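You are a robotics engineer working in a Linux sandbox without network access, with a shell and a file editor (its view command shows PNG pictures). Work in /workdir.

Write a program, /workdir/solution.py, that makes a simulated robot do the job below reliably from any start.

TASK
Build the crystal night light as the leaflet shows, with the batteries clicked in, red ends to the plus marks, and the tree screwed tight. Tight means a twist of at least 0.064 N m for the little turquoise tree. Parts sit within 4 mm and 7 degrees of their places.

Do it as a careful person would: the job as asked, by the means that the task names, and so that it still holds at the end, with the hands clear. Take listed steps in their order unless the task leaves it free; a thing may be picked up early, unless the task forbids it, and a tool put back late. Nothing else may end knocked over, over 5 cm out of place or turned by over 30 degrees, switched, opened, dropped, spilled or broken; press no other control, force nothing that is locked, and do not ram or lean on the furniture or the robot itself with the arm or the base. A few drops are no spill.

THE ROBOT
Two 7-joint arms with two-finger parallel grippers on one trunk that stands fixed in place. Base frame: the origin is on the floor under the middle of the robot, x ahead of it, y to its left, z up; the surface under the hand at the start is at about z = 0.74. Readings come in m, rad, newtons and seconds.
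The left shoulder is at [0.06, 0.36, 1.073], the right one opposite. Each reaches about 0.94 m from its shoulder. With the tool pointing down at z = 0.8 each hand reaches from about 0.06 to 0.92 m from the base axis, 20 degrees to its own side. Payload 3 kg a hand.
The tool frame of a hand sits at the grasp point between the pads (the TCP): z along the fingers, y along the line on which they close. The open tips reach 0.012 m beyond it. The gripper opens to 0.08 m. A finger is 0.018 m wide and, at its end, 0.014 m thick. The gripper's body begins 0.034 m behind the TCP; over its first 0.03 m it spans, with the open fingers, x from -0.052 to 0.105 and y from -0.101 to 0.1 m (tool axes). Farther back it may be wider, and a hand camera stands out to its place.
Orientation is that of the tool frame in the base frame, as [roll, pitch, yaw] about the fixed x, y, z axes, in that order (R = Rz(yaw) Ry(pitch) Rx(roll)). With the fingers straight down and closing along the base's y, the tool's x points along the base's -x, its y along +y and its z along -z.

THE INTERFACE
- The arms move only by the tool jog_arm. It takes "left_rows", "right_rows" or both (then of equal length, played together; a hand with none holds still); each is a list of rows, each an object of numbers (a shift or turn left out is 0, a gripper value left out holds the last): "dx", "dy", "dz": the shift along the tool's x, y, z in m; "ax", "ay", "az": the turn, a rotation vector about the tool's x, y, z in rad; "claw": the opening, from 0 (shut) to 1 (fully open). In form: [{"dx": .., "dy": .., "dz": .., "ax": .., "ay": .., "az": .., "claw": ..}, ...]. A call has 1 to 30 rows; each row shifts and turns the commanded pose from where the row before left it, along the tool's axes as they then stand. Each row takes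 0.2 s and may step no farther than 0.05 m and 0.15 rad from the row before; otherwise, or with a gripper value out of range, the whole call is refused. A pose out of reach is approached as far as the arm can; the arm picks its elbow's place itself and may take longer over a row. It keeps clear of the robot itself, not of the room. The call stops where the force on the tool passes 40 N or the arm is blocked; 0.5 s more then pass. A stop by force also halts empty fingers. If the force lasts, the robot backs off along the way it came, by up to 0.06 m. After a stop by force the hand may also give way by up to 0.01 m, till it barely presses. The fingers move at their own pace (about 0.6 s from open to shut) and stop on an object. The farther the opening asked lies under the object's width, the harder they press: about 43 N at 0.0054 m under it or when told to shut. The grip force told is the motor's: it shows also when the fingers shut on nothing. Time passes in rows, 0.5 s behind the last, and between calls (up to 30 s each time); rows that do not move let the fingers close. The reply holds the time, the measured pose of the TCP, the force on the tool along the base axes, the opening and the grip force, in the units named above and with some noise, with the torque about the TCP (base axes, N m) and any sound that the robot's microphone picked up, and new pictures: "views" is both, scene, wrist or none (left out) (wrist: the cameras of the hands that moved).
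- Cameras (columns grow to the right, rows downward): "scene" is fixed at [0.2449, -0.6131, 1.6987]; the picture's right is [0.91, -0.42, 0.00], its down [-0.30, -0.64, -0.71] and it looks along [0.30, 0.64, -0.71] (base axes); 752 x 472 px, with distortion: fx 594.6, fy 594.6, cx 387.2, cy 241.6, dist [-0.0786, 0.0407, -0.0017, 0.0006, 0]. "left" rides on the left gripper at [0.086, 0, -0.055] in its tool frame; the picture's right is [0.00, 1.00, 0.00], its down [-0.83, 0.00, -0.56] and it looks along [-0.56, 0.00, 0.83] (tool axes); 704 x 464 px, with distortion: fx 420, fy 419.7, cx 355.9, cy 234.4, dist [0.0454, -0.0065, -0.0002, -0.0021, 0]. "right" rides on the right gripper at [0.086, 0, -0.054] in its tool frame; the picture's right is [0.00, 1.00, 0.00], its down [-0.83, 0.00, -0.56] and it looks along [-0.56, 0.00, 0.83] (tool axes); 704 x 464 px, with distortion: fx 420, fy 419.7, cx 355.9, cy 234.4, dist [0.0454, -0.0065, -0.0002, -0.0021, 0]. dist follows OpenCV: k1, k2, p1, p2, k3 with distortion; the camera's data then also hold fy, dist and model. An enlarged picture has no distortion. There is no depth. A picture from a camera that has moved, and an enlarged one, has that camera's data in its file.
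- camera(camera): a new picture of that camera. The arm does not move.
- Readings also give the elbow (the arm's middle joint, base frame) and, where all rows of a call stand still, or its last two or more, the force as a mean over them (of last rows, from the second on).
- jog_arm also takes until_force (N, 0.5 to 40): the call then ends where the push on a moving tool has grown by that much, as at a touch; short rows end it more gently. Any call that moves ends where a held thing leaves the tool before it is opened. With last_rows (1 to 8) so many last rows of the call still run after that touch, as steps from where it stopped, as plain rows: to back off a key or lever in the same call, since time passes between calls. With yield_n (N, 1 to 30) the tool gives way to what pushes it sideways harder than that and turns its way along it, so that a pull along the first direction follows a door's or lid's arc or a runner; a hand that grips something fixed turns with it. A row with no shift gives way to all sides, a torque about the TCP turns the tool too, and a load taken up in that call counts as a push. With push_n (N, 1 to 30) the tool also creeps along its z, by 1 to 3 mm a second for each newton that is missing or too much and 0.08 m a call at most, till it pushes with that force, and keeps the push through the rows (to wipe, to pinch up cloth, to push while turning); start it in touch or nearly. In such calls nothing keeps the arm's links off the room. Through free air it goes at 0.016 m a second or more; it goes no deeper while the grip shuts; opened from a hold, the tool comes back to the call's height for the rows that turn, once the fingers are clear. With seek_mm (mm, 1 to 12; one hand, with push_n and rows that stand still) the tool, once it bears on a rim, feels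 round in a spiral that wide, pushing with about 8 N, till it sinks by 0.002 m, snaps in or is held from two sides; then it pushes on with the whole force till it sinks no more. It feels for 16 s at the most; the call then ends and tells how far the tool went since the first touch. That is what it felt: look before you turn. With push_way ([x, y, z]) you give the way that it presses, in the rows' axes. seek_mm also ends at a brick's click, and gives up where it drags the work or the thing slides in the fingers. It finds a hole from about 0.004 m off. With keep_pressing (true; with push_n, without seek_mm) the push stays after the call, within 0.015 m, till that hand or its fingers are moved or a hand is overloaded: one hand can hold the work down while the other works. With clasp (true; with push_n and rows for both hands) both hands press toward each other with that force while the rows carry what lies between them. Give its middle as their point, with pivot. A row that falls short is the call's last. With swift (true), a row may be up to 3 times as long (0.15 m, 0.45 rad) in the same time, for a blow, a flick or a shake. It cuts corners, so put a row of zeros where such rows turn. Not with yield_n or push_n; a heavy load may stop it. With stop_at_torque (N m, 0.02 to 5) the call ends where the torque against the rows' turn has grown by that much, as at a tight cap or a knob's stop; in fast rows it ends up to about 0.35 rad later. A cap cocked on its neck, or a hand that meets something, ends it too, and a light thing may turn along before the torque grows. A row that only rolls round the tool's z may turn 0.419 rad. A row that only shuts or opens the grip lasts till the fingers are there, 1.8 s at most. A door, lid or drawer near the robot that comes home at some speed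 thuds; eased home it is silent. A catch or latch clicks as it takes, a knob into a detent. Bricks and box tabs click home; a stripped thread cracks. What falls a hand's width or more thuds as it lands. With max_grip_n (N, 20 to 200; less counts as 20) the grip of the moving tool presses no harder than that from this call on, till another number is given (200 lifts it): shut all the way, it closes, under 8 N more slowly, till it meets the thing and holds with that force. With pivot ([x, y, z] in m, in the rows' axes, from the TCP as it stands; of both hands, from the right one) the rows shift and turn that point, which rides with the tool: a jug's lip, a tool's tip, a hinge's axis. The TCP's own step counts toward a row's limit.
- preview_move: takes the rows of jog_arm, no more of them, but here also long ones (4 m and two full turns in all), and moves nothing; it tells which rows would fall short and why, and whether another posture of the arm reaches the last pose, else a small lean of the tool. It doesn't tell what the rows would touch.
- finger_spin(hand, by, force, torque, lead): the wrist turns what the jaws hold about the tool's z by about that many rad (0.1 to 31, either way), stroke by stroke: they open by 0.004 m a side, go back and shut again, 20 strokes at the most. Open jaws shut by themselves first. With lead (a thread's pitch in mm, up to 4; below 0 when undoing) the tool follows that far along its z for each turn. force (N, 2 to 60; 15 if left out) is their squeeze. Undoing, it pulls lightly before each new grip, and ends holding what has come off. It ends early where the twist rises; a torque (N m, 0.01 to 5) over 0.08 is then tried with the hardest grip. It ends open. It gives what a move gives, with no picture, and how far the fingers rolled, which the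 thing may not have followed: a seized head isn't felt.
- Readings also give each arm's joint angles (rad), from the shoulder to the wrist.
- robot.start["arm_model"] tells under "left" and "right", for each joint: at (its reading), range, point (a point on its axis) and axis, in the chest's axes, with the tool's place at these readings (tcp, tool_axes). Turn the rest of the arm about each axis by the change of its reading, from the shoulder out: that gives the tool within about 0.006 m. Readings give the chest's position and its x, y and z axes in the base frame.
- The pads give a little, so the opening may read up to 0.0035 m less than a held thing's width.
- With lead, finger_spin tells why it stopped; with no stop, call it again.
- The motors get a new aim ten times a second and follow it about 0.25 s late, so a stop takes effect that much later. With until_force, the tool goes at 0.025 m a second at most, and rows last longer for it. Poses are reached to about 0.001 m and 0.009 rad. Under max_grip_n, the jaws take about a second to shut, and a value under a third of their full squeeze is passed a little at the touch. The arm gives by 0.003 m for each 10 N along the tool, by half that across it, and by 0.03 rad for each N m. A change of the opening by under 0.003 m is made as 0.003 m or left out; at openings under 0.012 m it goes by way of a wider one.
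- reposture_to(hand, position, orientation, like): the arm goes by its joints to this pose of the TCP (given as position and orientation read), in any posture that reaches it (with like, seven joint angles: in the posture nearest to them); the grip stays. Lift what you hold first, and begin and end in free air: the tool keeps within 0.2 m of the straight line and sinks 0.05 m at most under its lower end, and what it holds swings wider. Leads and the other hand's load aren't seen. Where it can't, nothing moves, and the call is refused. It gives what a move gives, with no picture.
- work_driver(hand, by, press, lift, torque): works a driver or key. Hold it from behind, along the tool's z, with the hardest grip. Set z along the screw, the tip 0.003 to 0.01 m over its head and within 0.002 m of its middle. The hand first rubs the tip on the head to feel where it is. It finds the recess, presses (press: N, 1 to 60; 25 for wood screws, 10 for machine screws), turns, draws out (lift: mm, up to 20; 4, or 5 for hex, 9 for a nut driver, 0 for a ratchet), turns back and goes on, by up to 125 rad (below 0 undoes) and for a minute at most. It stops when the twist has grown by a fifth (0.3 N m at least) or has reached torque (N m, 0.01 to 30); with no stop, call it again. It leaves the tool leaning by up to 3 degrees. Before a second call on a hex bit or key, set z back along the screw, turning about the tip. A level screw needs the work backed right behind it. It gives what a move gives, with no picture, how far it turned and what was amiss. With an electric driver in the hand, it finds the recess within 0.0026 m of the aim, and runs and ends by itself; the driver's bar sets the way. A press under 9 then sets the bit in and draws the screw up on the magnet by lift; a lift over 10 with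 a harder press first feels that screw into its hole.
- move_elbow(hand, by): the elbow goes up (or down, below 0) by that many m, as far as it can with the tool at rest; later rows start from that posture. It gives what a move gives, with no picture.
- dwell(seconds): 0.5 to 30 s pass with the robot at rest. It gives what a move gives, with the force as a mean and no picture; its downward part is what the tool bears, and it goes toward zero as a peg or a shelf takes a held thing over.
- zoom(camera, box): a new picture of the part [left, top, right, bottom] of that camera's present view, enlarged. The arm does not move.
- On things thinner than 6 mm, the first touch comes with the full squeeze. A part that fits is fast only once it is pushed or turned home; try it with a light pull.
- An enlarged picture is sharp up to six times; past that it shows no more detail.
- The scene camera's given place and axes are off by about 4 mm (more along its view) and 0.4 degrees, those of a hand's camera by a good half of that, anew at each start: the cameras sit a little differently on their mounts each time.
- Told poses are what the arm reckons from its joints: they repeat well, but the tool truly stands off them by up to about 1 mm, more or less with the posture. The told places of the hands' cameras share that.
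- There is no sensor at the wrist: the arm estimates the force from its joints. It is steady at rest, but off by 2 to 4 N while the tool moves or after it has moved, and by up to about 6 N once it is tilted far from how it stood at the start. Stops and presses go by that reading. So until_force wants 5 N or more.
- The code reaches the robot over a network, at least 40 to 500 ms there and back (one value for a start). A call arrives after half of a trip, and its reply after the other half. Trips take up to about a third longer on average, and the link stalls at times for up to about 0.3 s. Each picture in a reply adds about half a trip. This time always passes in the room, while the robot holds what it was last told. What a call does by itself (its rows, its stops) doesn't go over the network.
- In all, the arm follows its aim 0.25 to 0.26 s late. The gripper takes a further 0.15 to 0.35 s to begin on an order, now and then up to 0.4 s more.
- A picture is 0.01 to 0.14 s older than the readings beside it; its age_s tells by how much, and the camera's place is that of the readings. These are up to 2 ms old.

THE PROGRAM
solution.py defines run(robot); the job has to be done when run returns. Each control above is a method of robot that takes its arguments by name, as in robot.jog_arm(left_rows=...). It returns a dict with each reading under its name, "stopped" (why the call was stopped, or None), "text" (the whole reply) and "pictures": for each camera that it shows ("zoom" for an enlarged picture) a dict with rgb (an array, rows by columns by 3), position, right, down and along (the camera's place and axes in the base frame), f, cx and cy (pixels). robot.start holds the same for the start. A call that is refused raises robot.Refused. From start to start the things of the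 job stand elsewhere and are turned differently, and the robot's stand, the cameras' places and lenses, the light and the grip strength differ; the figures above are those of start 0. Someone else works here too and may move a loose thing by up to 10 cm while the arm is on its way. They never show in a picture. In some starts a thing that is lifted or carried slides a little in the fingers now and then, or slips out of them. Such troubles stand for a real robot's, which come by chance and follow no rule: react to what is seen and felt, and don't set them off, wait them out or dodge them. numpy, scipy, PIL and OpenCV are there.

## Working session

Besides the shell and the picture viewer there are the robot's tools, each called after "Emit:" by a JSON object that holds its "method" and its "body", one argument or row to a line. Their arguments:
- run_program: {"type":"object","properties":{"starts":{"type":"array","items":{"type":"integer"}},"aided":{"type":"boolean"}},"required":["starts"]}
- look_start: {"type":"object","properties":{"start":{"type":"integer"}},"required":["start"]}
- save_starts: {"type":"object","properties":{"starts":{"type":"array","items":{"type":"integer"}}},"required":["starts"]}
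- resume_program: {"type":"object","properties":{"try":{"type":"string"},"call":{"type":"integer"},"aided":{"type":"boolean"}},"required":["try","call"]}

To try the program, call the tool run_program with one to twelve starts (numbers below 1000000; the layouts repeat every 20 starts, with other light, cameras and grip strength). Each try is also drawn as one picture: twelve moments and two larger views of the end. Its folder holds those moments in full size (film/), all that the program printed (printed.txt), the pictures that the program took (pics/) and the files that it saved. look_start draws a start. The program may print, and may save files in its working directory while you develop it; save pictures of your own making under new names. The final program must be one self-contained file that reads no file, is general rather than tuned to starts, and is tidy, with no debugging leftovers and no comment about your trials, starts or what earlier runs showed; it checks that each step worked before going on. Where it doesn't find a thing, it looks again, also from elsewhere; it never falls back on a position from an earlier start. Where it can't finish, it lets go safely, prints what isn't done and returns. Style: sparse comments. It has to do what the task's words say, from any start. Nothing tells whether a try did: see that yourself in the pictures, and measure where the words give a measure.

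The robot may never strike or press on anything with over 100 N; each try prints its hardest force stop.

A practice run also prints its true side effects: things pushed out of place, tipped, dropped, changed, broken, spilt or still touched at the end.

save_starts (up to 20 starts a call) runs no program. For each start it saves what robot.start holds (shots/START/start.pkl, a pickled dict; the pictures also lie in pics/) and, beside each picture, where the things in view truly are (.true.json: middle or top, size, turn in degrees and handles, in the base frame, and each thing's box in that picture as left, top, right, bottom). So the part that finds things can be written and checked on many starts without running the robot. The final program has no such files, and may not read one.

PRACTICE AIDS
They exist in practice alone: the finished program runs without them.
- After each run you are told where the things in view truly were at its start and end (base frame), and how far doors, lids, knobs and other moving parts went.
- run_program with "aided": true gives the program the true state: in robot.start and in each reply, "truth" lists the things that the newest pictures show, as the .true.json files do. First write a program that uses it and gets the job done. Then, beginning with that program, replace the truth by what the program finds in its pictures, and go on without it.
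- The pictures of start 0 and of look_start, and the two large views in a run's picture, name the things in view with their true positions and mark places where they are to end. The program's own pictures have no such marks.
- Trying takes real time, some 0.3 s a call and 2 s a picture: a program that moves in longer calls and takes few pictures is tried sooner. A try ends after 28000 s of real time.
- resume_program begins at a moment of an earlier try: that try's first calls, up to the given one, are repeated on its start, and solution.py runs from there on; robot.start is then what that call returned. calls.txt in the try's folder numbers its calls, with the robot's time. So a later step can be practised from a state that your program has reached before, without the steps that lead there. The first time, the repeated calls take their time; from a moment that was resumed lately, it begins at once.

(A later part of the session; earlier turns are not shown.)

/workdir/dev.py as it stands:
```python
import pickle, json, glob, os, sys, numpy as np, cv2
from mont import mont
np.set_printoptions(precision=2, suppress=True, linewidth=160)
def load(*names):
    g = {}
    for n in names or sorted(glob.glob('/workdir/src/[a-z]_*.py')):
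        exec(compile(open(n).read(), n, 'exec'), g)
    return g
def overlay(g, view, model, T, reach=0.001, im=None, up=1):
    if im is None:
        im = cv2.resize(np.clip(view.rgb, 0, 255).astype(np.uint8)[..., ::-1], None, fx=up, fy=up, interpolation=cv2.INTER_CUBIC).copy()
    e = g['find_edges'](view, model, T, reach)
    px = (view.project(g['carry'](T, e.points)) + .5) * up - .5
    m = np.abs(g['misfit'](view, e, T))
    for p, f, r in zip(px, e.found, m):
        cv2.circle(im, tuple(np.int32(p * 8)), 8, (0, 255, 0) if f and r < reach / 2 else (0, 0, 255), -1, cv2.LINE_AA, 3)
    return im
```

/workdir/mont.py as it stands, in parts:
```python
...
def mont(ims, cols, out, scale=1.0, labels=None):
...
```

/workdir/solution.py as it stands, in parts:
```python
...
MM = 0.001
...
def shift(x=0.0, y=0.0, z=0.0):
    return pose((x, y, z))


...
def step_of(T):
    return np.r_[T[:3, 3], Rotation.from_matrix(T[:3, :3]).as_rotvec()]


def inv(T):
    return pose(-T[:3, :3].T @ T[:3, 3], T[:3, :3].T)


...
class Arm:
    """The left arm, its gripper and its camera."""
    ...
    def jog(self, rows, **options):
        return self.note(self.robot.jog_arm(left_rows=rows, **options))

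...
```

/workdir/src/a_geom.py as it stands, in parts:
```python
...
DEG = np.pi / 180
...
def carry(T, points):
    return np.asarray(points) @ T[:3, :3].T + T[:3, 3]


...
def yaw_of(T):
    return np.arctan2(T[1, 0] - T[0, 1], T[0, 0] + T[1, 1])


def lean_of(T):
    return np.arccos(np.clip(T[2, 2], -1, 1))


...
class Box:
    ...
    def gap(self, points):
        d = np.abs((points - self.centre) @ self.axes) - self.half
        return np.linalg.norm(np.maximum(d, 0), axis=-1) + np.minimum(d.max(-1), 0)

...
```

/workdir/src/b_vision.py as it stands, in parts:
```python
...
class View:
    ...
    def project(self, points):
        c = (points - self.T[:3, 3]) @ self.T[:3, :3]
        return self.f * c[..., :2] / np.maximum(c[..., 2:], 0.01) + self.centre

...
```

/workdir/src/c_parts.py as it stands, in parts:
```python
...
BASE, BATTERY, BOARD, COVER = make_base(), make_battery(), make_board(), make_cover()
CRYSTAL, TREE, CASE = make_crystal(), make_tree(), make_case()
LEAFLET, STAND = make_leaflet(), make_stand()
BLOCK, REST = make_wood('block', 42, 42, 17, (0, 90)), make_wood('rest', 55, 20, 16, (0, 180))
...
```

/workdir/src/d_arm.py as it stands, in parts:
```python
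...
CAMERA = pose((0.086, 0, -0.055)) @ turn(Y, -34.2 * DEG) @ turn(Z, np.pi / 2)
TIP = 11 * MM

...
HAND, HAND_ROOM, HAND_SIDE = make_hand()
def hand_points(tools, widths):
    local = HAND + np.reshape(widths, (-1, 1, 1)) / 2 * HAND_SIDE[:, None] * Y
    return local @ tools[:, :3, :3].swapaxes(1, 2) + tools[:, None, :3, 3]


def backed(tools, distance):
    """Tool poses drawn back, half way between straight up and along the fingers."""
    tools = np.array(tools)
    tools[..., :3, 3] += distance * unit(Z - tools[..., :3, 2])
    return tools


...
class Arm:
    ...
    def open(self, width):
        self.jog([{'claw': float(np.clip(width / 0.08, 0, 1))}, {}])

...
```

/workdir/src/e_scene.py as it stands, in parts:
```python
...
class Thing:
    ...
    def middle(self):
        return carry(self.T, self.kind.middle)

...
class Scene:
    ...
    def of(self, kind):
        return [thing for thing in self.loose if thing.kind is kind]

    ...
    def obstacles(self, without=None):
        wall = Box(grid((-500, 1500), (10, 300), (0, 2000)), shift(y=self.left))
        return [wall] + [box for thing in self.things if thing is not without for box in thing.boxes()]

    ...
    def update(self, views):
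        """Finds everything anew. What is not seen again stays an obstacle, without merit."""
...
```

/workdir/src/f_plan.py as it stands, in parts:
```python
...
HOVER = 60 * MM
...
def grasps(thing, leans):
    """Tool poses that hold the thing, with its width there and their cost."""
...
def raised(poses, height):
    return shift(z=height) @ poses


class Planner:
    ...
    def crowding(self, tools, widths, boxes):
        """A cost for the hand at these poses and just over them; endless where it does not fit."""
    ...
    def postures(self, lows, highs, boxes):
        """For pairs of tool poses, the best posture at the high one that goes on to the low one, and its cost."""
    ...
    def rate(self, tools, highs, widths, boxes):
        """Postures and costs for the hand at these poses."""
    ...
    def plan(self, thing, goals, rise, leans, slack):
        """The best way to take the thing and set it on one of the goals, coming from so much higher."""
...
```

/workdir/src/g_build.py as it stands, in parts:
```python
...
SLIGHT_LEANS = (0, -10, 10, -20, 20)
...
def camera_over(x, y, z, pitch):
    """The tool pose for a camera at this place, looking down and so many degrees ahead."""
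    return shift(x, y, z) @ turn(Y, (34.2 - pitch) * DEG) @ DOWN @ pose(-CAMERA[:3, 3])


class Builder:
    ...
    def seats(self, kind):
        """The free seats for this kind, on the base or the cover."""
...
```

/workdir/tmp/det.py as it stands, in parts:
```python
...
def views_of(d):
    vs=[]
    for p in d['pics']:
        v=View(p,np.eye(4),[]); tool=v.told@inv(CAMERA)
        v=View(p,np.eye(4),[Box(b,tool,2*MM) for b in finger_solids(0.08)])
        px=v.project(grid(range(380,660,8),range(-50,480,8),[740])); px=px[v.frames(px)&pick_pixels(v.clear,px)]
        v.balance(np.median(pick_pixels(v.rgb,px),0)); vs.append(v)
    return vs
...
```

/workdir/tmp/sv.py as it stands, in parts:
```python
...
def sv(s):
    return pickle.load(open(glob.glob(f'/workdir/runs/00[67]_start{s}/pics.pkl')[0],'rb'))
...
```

View /workdir/runs/008_start12/ov_114_12.jpg

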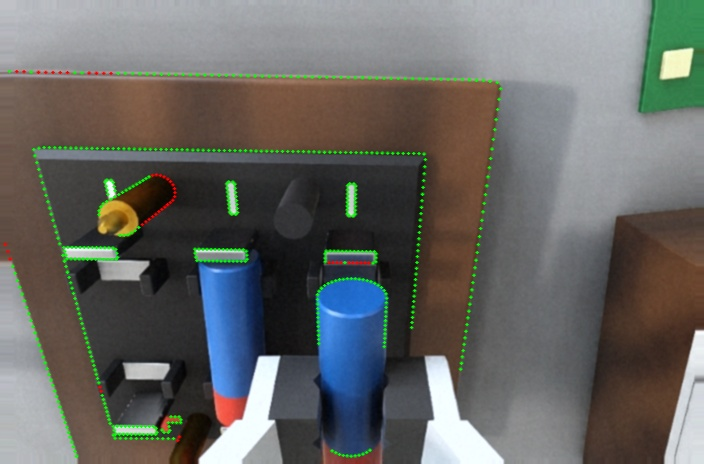

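View /workdir/runs/008_start12/ov_133_13.jpg

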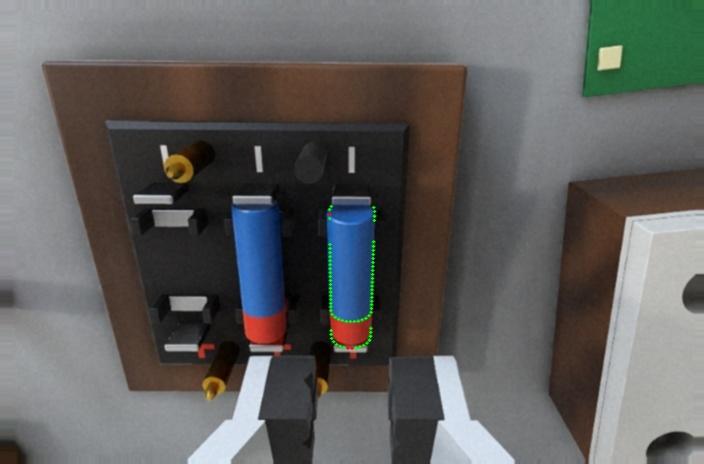

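```bash
cd /workdir; tail -5 runs/008_start12/calls.txt | cut -c1-200; cat > tmp/x_fine.py <<'EOF'

def run(robot):
    arm = Arm(robot); rng = np.random.default_rng(0)
    cmd = arm.T.copy()
    def go(d, still=0, n=1):
        nonlocal cmd
        d = np.array(d) * MM
        local = cmd[:3, :3].T @ d / n
        before = arm.T[:3, 3].copy(); q0 = arm.q.copy()
        arm.jog([dict(dx=local[0], dy=local[1], dz=local[2])] * n + [{}] * still)
        cmd = shift(*d) @ cmd
        print('d', d / MM, 'n', n, 'still', still, 'moved', (arm.T[:3, 3] - before) / MM, 'err', (arm.T[:3, 3] - cmd[:3, 3]) / MM, 'rot', step_of(inv(cmd) @ arm.T)[3:] / MM)
    go((0, 0, 10))
    for k in range(3): go((0, 0, 0), 2)
    for s in (0.2, 0.5, 1):
        for sg in (1, 1, -1, -1): go((sg * s, 0, 0))
    for s in (0.2, 0.5):
        for sg in (1, 1, -1, -1): go((0, sg * s, 0))
    for sg in (1, 1, -1, -1): go((sg * 0.5, 0, 0), 5)
    for k in range(3):
        go((0, 0, 6), 0, 2); go((0, 0, -6), 0, 3); go((0, 0, -2), 0, 2)
    go((0, 0, 0), 10)
    print(arm.text)
EOF
cat src/[a-g]_*.py src/w_debug.py tmp/x_fine.py > solution.py
```

```text
130 189.6 s jog_arm
131 191.7 s jog_arm
132 193.3 s jog_arm
133 194.6 s jog_arm
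134 195.4 s jog_arm
```

Emit:
{"method": "resume_program", "body": {
  "try": "008_start12",
  "call": 134,
  "aided": true
}}

```text
start 12: the program ran to its end; ended at 237 s after 38 calls; force stops 0; side effects: none; picture: runs/009_start12/film.png
truly, at the start (base frame, m): weighted lamp base middle [0.503, 0.209, 0.764], turned -14.0 degrees; green lamp board middle [0.434, 0.375, 0.746], turned 174.0 degrees; lamp cover middle [0.565, 0.373, 0.775], turned -97.0 degrees; rose quartz crystal middle [0.486, -0.075, 0.759], turned -115.0 degrees; rose quartz crystal middle [0.704, 0.175, 0.759], turned 77.0 degrees; rose quartz crystal middle [0.499, 0.082, 0.759], turned -88.0 degrees; rose quartz crystal middle [0.481, -0.132, 0.759], turned 62.0 degrees; clear case middle [0.768, 0.422, 0.822], turned 44.0 degrees; blue battery middle [0.613, -0.09, 0.747], turned -153.0 degrees; blue battery middle [0.684, -0.091, 0.747], turned 7.0 degrees; blue battery middle [0.65, 0.258, 0.747], turned 143.0 degrees; little turquoise tree middle [0.669, 0.088, 0.761], turned -125.0 degrees; green sign middle [0.681, -0.265, 0.779], turned -90.0 degrees; stand shelf middle [0.612, -0.265, 0.758], turned -90.0 degrees; shelf rest middle [0.561, -0.265, 0.754], turned -90.0 degrees; stand shelf middle [0.534, -0.265, 0.758], turned -90.0 degrees
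truly, at the end (base frame, m): weighted lamp base middle [0.502, 0.209, 0.764], turned -13.0 degrees; green lamp board middle [0.434, 0.375, 0.746], turned 174.0 degrees; lamp cover middle [0.565, 0.373, 0.775], turned -97.0 degrees; rose quartz crystal middle [0.486, -0.075, 0.759], turned -115.0 degrees; rose quartz crystal middle [0.704, 0.175, 0.759], turned 77.0 degrees; rose quartz crystal middle [0.499, 0.082, 0.759], turned -88.0 degrees; rose quartz crystal middle [0.481, -0.132, 0.759], turned 62.0 degrees; clear case middle [0.768, 0.422, 0.822], turned 44.0 degrees; blue battery middle [0.509, 0.239, 0.774], turned -13.0 degrees; blue battery middle [0.684, -0.091, 0.747], turned 7.0 degrees; blue battery middle [0.502, 0.209, 0.771], turned -14.0 degrees; little turquoise tree middle [0.669, 0.088, 0.761], turned -125.0 degrees; battery rest middle [0.476, 0.025, 0.748], turned -90.0 degrees; crystal block middle [0.606, 0.0, 0.748], turned -90.0 degrees; leaflet middle [0.87, 0.104, 0.873], turned -94.0 degrees; stepped side middle [0.583, -0.651, 0.85], turned -90.0 degrees
[0.7 0.6 0.2] rot [0. 0. 0.]
d [ 0.  -0.2  0. ] n 1 still 0 moved [0. 0. 0.] err [0.7 0.8 0.2] rot [0. 0. 0.]
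d [0.  0.5 0. ] n 1 still 0 moved [0. 0. 0.] err [0.7 0.3 0.2] rot [0. 0. 0.]
d [0.  0.5 0. ] n 1 still 0 moved [0. 0. 0.] err [ 0.7 -0.2  0.2] rot [0. 0. 0.]
d [ 0.  -0.5  0. ] n 1 still 0 moved [0. 0. 0.] err [0.7 0.3 0.2] rot [0. 0. 0.]
d [ 0.  -0.5  0. ] n 1 still 0 moved [0. 0. 0.] err [0.7 0.8 0.2] rot [0. 0. 0.]
d [0.5 0.  0. ] n 1 still 5 moved [0. 0. 0.] err [0.2 0.8 0.2] rot [0. 0. 0.]
d [0.5 0.  0. ] n 1 still 5 moved [ 0.7 -0.5  0.1] err [0.4 0.3 0.3] rot [0. 0. 0.]
d [-0.5  0.   0. ] n 1 still 5 moved [0.1 0.  0. ] err [1.  0.3 0.3] rot [0. 0. 0.]
d [-0.5  0.   0. ] n 1 still 5 moved [-0.8  0.4 -0.1] err [0.7 0.7 0.2] rot [0. 0. 0.]
d [0. 0. 6.] n 2 still 0 moved [-0.5  0.2  5.9] err [0.2 0.9 0.1] rot [0. 0. 0.]
d [ 0.  0. -6.] n 3 still 0 moved [ 0.5 -0.1 -6.4] err [ 0.7  0.8 -0.3] rot [0. 0. 0.]
d [ 0.  0. -2.] n 2 still 0 moved [-0.2  0.  -2.3] err [ 0.5  0.8 -0.6] rot [0. 0. 0.]
d [0. 0. 6.] n 2 still 0 moved [-0.1 -0.2  6.7] err [0.4 0.6 0.1] rot [0. 0. 0.]
d [ 0.  0. -6.] n 3 still 0 moved [ 0.5 -0.2 -7. ] err [ 0.9  0.4 -0.9] rot [0. 0. 0.]
d [ 0.  0. -2.] n 2 still 0 moved [ 0.   0.1 -1.4] err [ 0.9  0.5 -0.3] rot [0. 0. 0.]
d [0. 0. 6.] n 2 still 0 moved [0.  0.1 5.4] err [ 0.9  0.6 -0.9] rot [0. 0. 0.]
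d [ 0.  0. -6.] n 3 still 0 moved [-0.1 -0.1 -5.6] err [ 0.8  0.5 -0.5] rot [ 0.19  1.01 -0.98]
d [ 0.  0. -2.] n 2 still 0 moved [-0.1  0.1 -2.5] err [ 0.7  0.6 -1. ] rot [ 0.19  0.01 -0.98]
d [0. 0. 0.] n 1 still 10 moved [0.1 0.  0.1] err [ 0.8  0.6 -0.9] rot [ 0.19  0.01 -0.98]
time_s: 236.7
left_position: [0.5135, 0.239, 0.8324]
left_orientation: [3.136, -0.187, 2.917]
left_ft_force: [0.0, -1.8, 1.2]
left_mean force: [-0.05, -1.79, 1.06]
left_wrist_torque: [0.25, 0.17, -0.09]
left_width: 0.0172
left_grip_force: 0.0
left_joint angles: [0.26, 0.288, 0.002, 2.367, 0.002, 0.675, 0.033]
left_elbow: [0.223, 0.317, 1.3531]
right_position: [0.3799, -0.4799, 1.1202]
right_orientation: [-3.14, 0.003, -3.138]
right_ft_force: [0.1, -0.7, -0.1]
right_mean force: [0.2, -0.67, -0.14]
right_wrist_torque: [0.14, -0.05, 0.02]
right_width: 0.08
right_grip_force: 0.0
right_joint angles: [-0.384, -0.691, 0.023, 2.581, 0.014, 1.248, -0.375]
right_elbow: [-0.0671, -0.307, 1.3689]
left joints allow a turn about the tool's z of: [4.363, -2.793]
chest position: [-0.0, -0.0001, 1.0731]
chest axes: [[1.0, 0.0, 0.0], [0.0, 1.0, 0.0], [0.0, 0.0, 1.0]]
```

```bash
cd /workdir
sed -i 's/^TIP = 11 \* MM/TIP = 12.3 * MM/' src/d_arm.py
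cat tmp/sv.py; head -3 runs/009_start12/calls.txt; tail -2 runs/009_start12/calls.txt
cd tmp; cat > q1.py <<'EOF'
from det import *
print([[t['centre'][2] for t in sv(s)['truth'] if t['name']=='weighted lamp base'] for s in range(20)])
g=load(*sorted(glob.glob('/workdir/src/[a-g]_*.py'))); globals().update(g)
K={k.name:k for k in (LEAFLET,STAND,BASE,COVER,CASE,BLOCK,REST,BOARD,TREE,BATTERY,CRYSTAL)}
class R: pass
def world(s):
    d=sv(s); r=R(); r.start=d['start']; b=Builder(r); sc=b.scene
    sc.front,sc.left,th=pickle.load(open(f'/workdir/tmp/things{s}.pkl','rb'))
    for n,T in th:
        t=Thing(K[n],T)
        if n not in('leaflet','stand'):
            low=carry(T,t.kind.skin)[:,2].min()
            if n=='tree': t.T=shift(z=.7523-T[2,3])@T
            elif low<.7435: t.T=shift(z=.74-low)@T
        if n=='base': sc.carrier=t
        elif n=='leaflet' and sc.fixed or n=='stand' and T[1,3]>sc.left-.75: pass
        elif n in('leaflet','stand'): sc.fixed.append(t)
        else: sc.loose.append(t)
    return b
for s in (12,2,3,16,18):
    b=world(s); sc=b.scene; P=b.planner
    print(s,sc.front,sc.left,'base',sc.carrier.T[:3,3],yaw_of(sc.carrier.T)/DEG)
    for t in sc.of(BATTERY):
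        boxes=sc.obstacles(t); tools,w,c=grasps(t,SLIGHT_LEANS)
        cr=P.crowding(tools,w+.016,boxes); q,e=P.rate(tools,backed(tools,HOVER),w+.016,boxes)
        print('  pick',t.middle,'n',len(c),'fit',np.isfinite(cr).sum(),'ok',np.isfinite(e).sum(),'best %.1f'%(c+e).min())
    sc.fitted.append(Thing(BATTERY,b.seats(BATTERY)[0])); t=sc.of(BATTERY)[0]
    for seat in b.seats(BATTERY):
        tools,w,c=grasps(Thing(BATTERY,seat),SLIGHT_LEANS); boxes=sc.obstacles()
        cr=P.crowding(tools,w,boxes); q,e=P.rate(tools,raised(tools,.038),w,boxes)
        print('  seat','fit',np.isfinite(cr).sum(),'ok',np.isfinite(e).sum(),'best %.1f'%(c+e).min(), 'lean %.0f'%(180-lean_of(tools[np.argmin(c+e)])/DEG))
    for a,sd,h,p in [(0.13, 0.24, 0.48, 12), (0.3, 0.2, 0.48, 18), (0.27, 0.52, 0.48, 12), (0.13, 0.58, 0.48, 12)]:
        T=np.array([camera_over(sc.front+a+d,sc.left-sd,sc.table+h,p) for d in (0,.04,-.04)]); print('   st',P.postures(T,T,sc.obstacles())[1],end='')
    print()
EOF
OMP_NUM_THREADS=1 python q1.py
```

```text
import sys; sys.path.insert(0,'/workdir')
from dev import *
def sv(s):
    return pickle.load(open(glob.glob(f'/workdir/runs/00[67]_start{s}/pics.pkl')[0],'rb'))
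if __name__=='__main__':
    ims=[]
    for s in map(int,sys.argv[1:]):
        ims+=[p['rgb'][...,::-1].copy() for p in sv(s)['pics']]
    mont(ims,4,'/workdir/tmp/m.jpg',0.7)
1 2.4 s reposture_to
2 4.3 s reposture_to
3 5.1 s jog_arm
171 233.9 s jog_arm
172 236.7 s jog_arm
[[0.764, 0.764, 0.764, 0.764, 0.764], [0.764, 0.764, 0.764, 0.764, 0.764], [0.764, 0.764, 0.764, 0.764, 0.764], [0.764, 0.764, 0.764, 0.764, 0.764], [0.764, 0.764, 0.764, 0.764, 0.764], [0.764, 0.764, 0.764, 0.764, 0.764], [0.764, 0.764, 0.764, 0.764, 0.764], [0.764, 0.764, 0.764, 0.764, 0.764], [0.764, 0.764, 0.764, 0.764, 0.764], [0.764, 0.764, 0.764, 0.764, 0.764], [0.764, 0.764, 0.764, 0.764, 0.764], [0.764, 0.764, 0.764, 0.764, 0.764], [0.764, 0.764, 0.764, 0.764, 0.764], [0.764, 0.764, 0.764, 0.764, 0.764], [0.764, 0.764, 0.764, 0.764, 0.764], [0.764, 0.764, 0.764, 0.764, 0.764], [0.764, 0.764, 0.764, 0.764, 0.764], [0.764, 0.764, 0.764, 0.764, 0.764], [0.764, 0.764, 0.764, 0.764, 0.764], [0.764, 0.764, 0.764, 0.764, 0.764]]
12 0.371 0.537 base [0.5  0.21 0.74] -14.072209222703778
  pick [ 0.61 -0.09  0.75] n 240 fit 236 ok 236 best 0.8
  pick [0.65 0.26 0.75] n 240 fit 158 ok 158 best 0.6
  pick [ 0.69 -0.09  0.75] n 240 fit 145 ok 112 best 1.2
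  seat fit 100 ok 100 best 1.8 lean 0
  seat fit 100 ok 100 best 1.8 lean 0
   st [0.07 0.12 0.04]   st [1.14  inf 0.34]   st [inf inf inf]   st [0.38 0.98 0.23]
2 0.221 0.634 base [0.46 0.25 0.74] -87.42436511962609
  pick [0.27 0.19 0.75] n 240 fit 237 ok 219 best 2.3
  pick [0.25 0.25 0.75] n 240 fit 15 ok 8 best 6.6
  pick [0.46 0.03 0.75] n 240 fit 16 ok 16 best 2.9
  seat fit 100 ok 100 best 2.0 lean 0
  seat fit 98 ok 98 best 1.9 lean 0
   st [0.03 0.02 0.07]   st [0.08 0.13 0.04]   st [0.12 0.19 0.07]   st [0.03 0.05 0.02]
3 0.268 0.537 base [0.38 0.17 0.74] 170.52775403336585
  pick [0.49 0.11 0.75] n 240 fit 236 ok 236 best 0.5
  pick [0.59 0.22 0.75] n 240 fit 106 ok 106 best 0.5
  pick [0.6  0.06 0.75] n 240 fit 12 ok 12 best 2.4
  seat fit 100 ok 100 best 2.1 lean 0
  seat fit 100 ok 100 best 2.0 lean 0
   st [0.02 0.02 0.03]   st [0.14 0.24 0.08]   st [0.38 1.21 0.23]   st [0.12 0.18 0.08]
16 0.223 0.538 base [0.36 0.14 0.74] 3.4698136268628557
  pick [0.26 0.19 0.75] n 240 fit 215 ok 155 best 2.9
  pick [ 0.42 -0.11  0.75] n 240 fit 240 ok 240 best 0.6
  pick [0.26 0.03 0.75] n 240 fit 0 ok 0 best inf
  seat fit 100 ok 100 best 2.0 lean 0
  seat fit 100 ok 100 best 2.1 lean 0
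   st [0.03 0.02 0.06]   st [0.07 0.13 0.04]   st [0.21 0.35 0.14]   st [0.07 0.11 0.05]
18 0.221 0.585 base [0.33 0.19 0.74] -96.53720031820669
  pick [0.29 0.04 0.75] n 240 fit 0 ok 0 best inf
  pick [0.31 0.44 0.75] n 240 fit 34 ok 22 best 5.1
  pick [0.53 0.15 0.75] n 240 fit 125 ok 125 best 0.5
  seat fit 100 ok 100 best 2.9 lean 0
  seat fit 100 ok 100 best 2.2 lean 0
   st [0.03 0.02 0.07]   st [0.07 0.13 0.04]   st [0.16 0.25 0.1 ]   st [0.04 0.07 0.03]
```

```bash
cd /workdir/tmp; python - <<'EOF'
s=open('q1.py').read()
s=s[:s.index('for s in (12,2,3')].replace("print([[t['centre'][2] for t in sv(s)['truth'] if t['name']=='weighted lamp base'] for s in range(20)])\n","")
open('world.py','w').write(s)
EOF
cat > q2.py <<'EOF'
from world import *
for s,xy in ((16,(.26,.03)),(18,(.29,.04)),(2,(.25,.25)),(2,(.46,.03)),(3,(.6,.06))):
    b=world(s); sc=b.scene; P=b.planner
    t=min(sc.of(BATTERY),key=lambda t:np.linalg.norm(t.middle[:2]-xy)); print(s,t.T[:3].ravel())
    tools,w,c=grasps(t,(0,)); pts=hand_points(tools[:1],w[:1]+.005)
    for o in sc.things:
        if o is not t:
            r=min((bx.gap(pts[0])-HAND_ROOM).min() for bx in o.boxes())
            if r<.004: print('   ',o.kind.name,o.middle,r*1000)
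b=world(12); sc=b.scene; P=b.planner
bs=sorted(sc.of(BATTERY),key=lambda t:t.middle[0])
for t,k in zip(bs[:2],(0,1)):
    sc.loose.remove(t); t.T=b.seats(BATTERY)[k]; sc.fitted.append(t)
print(len(b.seats(BATTERY)),P.plan(bs[2],b.seats(BATTERY),.038,SLIGHT_LEANS,0))
EOF
OMP_NUM_THREADS=1 python q2.py
```

```text
16 [-0.   -1.    0.01  0.26 -0.    0.01  1.    0.03 -1.    0.   -0.    0.75]
    rest [0.33 0.03 0.75] -6.374503956363458
18 [ 0.    0.24 -0.97  0.29  0.   -0.97 -0.24  0.04 -1.   -0.   -0.    0.75]
    rest [0.33 0.08 0.75] -6.374563829479431
    tree [ 0.28 -0.02  0.76] -4.474384233493026
2 [ 0.    0.35  0.94  0.25  0.    0.94 -0.35  0.25 -1.    0.   -0.    0.75]
    cover [0.28 0.38 0.78] -2.506734306347264
2 [ 0.   -0.35  0.94  0.46 -0.    0.94  0.35  0.03 -1.   -0.    0.    0.75]
    block [0.46 0.1  0.75] 3.9999646302697824
    crystal [ 0.47 -0.02  0.76] -0.9062597090171179
3 [-0.   -0.91  0.42  0.6  -0.    0.42  0.91  0.06 -1.   -0.   -0.    0.75]
    leaflet [0.75 0.02 0.85] -26.544399487178453
1 Plan(cost=np.float64(3.6126008702169274), grasp=array([[ 0.  , -0.  ,  1.  , -0.01],
       [ 0.  ,  1.  , -0.  , -0.  ],
       [-1.  , -0.  ,  0.  , -0.  ],
       [ 0.  ,  0.  ,  0.  ,  1.  ]]), width=np.float64(0.0143), opening=np.float64(0.0303), goal=array([[ 0.  ,  0.24,  0.97,  0.5 ],
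       [ 0.  ,  0.97, -0.24,  0.18],
       [-1.  ,  0.  ,  0.  ,  0.77],
       [ 0.  ,  0.  ,  0.  ,  1.  ]]), over_thing=array([ 0.62,  1.07,  0.  ,  1.06, -0.  ,  1.01,  0.67]), over_goal=array([ 0.39,  0.3 , -0.  ,  2.49, -0.  ,  0.36,  0.14]))
```

```bash
cd /workdir/tmp; cat > q2.py <<'EOF'
from world import *
np.set_printoptions(precision=3)
for s,xy in ((16,(.26,.03)),(18,(.29,.04))):
    b=world(s); sc=b.scene; P=b.planner
    t=min(sc.of(BATTERY),key=lambda t:np.linalg.norm(t.middle[:2]-xy)); print(s,t.middle)
    tools,w,c=grasps(t,(0,))
    for i in np.flatnonzero(w>.04):
      for op in (.016,.005):
        pts=hand_points(tools[i:i+1],w[i:i+1]+op); o_=[]
        for o in sc.things:
            if o is not t:
                r=min((bx.gap(pts[0])-HAND_ROOM).min() for bx in o.boxes())
                if r<.004: o_.append((o.kind.name,round(r*1000,1)))
        print(i,op,tools[i,2,3],o_,P.crowding(tools[i:i+1],w[i:i+1]+op,sc.obstacles(t)))
EOF
OMP_NUM_THREADS=1 python q2.py; python - <<'EOF'
from sv import *
ims=[]
for s in (16,18):
    d=sv(s); ims+=[p['rgb'][...,::-1].copy() for p in d['pics'][::3]]
mont(ims,2,'/workdir/tmp/m.jpg',0.8)
EOF
```

```text
16 [0.259 0.03  0.747]
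42 0.016 0.7533000105304074 [('crystal', np.float64(-5.8))] [inf]
42 0.005 0.7533000105304074 [('crystal', np.float64(-5.8))] [inf]
43 0.016 0.7533000105304074 [('crystal', np.float64(-5.8))] [inf]
43 0.005 0.7533000105304074 [('crystal', np.float64(-5.8))] [inf]
44 0.016 0.7558000105304071 [('crystal', np.float64(-5.8))] [inf]
44 0.005 0.7558000105304071 [('crystal', np.float64(-5.0))] [inf]
45 0.016 0.7558000105304071 [('crystal', np.float64(-5.8))] [inf]
45 0.005 0.7558000105304071 [('crystal', np.float64(-5.0))] [inf]
46 0.016 0.757800010530407 [('crystal', np.float64(-5.8))] [inf]
46 0.005 0.757800010530407 [('crystal', np.float64(-3.0))] [inf]
47 0.016 0.757800010530407 [('crystal', np.float64(-5.8))] [inf]
47 0.005 0.757800010530407 [('crystal', np.float64(-3.0))] [inf]
18 [0.289 0.042 0.747]
42 0.016 0.7533000440062707 [('rest', np.float64(-6.4))] [inf]
42 0.005 0.7533000440062707 [('rest', np.float64(-5.1))] [inf]
43 0.016 0.7533000440062707 [('rest', np.float64(-6.4))] [inf]
43 0.005 0.7533000440062707 [('rest', np.float64(-5.1))] [inf]
44 0.016 0.7558000440062673 [('rest', np.float64(-6.5))] [inf]
44 0.005 0.7558000440062673 [('rest', np.float64(-5.1))] [inf]
45 0.016 0.7558000440062673 [('rest', np.float64(-6.5))] [inf]
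45 0.005 0.7558000440062673 [('rest', np.float64(-5.1))] [inf]
46 0.016 0.7578000440062646 [('rest', np.float64(-5.8))] [inf]
46 0.005 0.7578000440062646 [('rest', np.float64(-5.1))] [inf]
47 0.016 0.7578000440062646 [('rest', np.float64(-5.8))] [inf]
47 0.005 0.7578000440062646 [('rest', np.float64(-5.1))] [inf]
```

View /workdir/tmp/m.jpg

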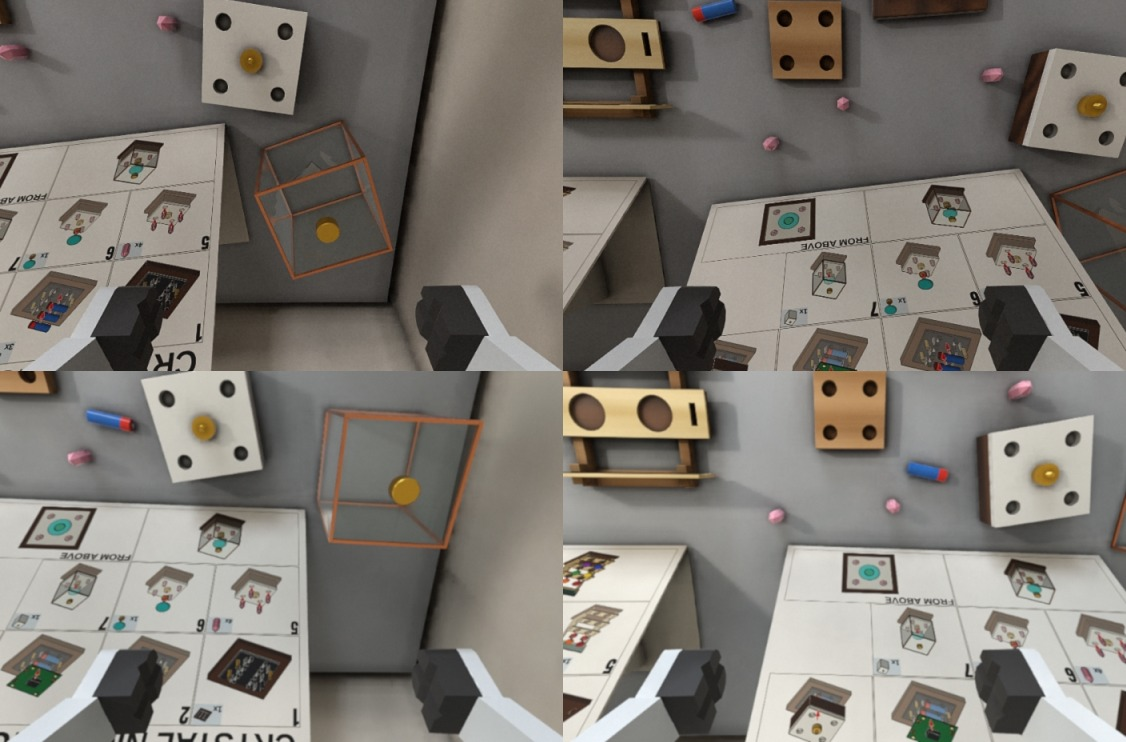

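```bash
cd /workdir/tmp; cat > q3.py <<'EOF'
from det import *
ims=[];L=[]
for s,xy in ((16,(.26,.03)),(18,(.29,.04)),(2,(.25,.25)),(2,(.46,.03)),(3,(.6,.06)),(9,None),(19,None),(14,None)):
    d=sv(s); vs=views_of(d)
    if xy is None:
        bs=[t for t in d['truth'] if t['name']=='blue battery']; xy=max(bs,key=lambda t:t['centre'][2])['centre'][:2]
    p=np.array([*xy,.747]); v=min(vs,key=lambda v:np.linalg.norm((v.project(p)-(352,190))*(1,1.5))); c=v.project(p)
    im=cv2.getRectSubPix(np.clip(v.rgb*1.2,0,255).astype(np.uint8)[...,::-1].copy(),(180,150),tuple(map(float,c))); ims.append(im); L.append(str(s))
mont(ims,4,'/workdir/tmp/m.jpg',1.6,L)
EOF
python q3.py
```

```text
(no output)
```

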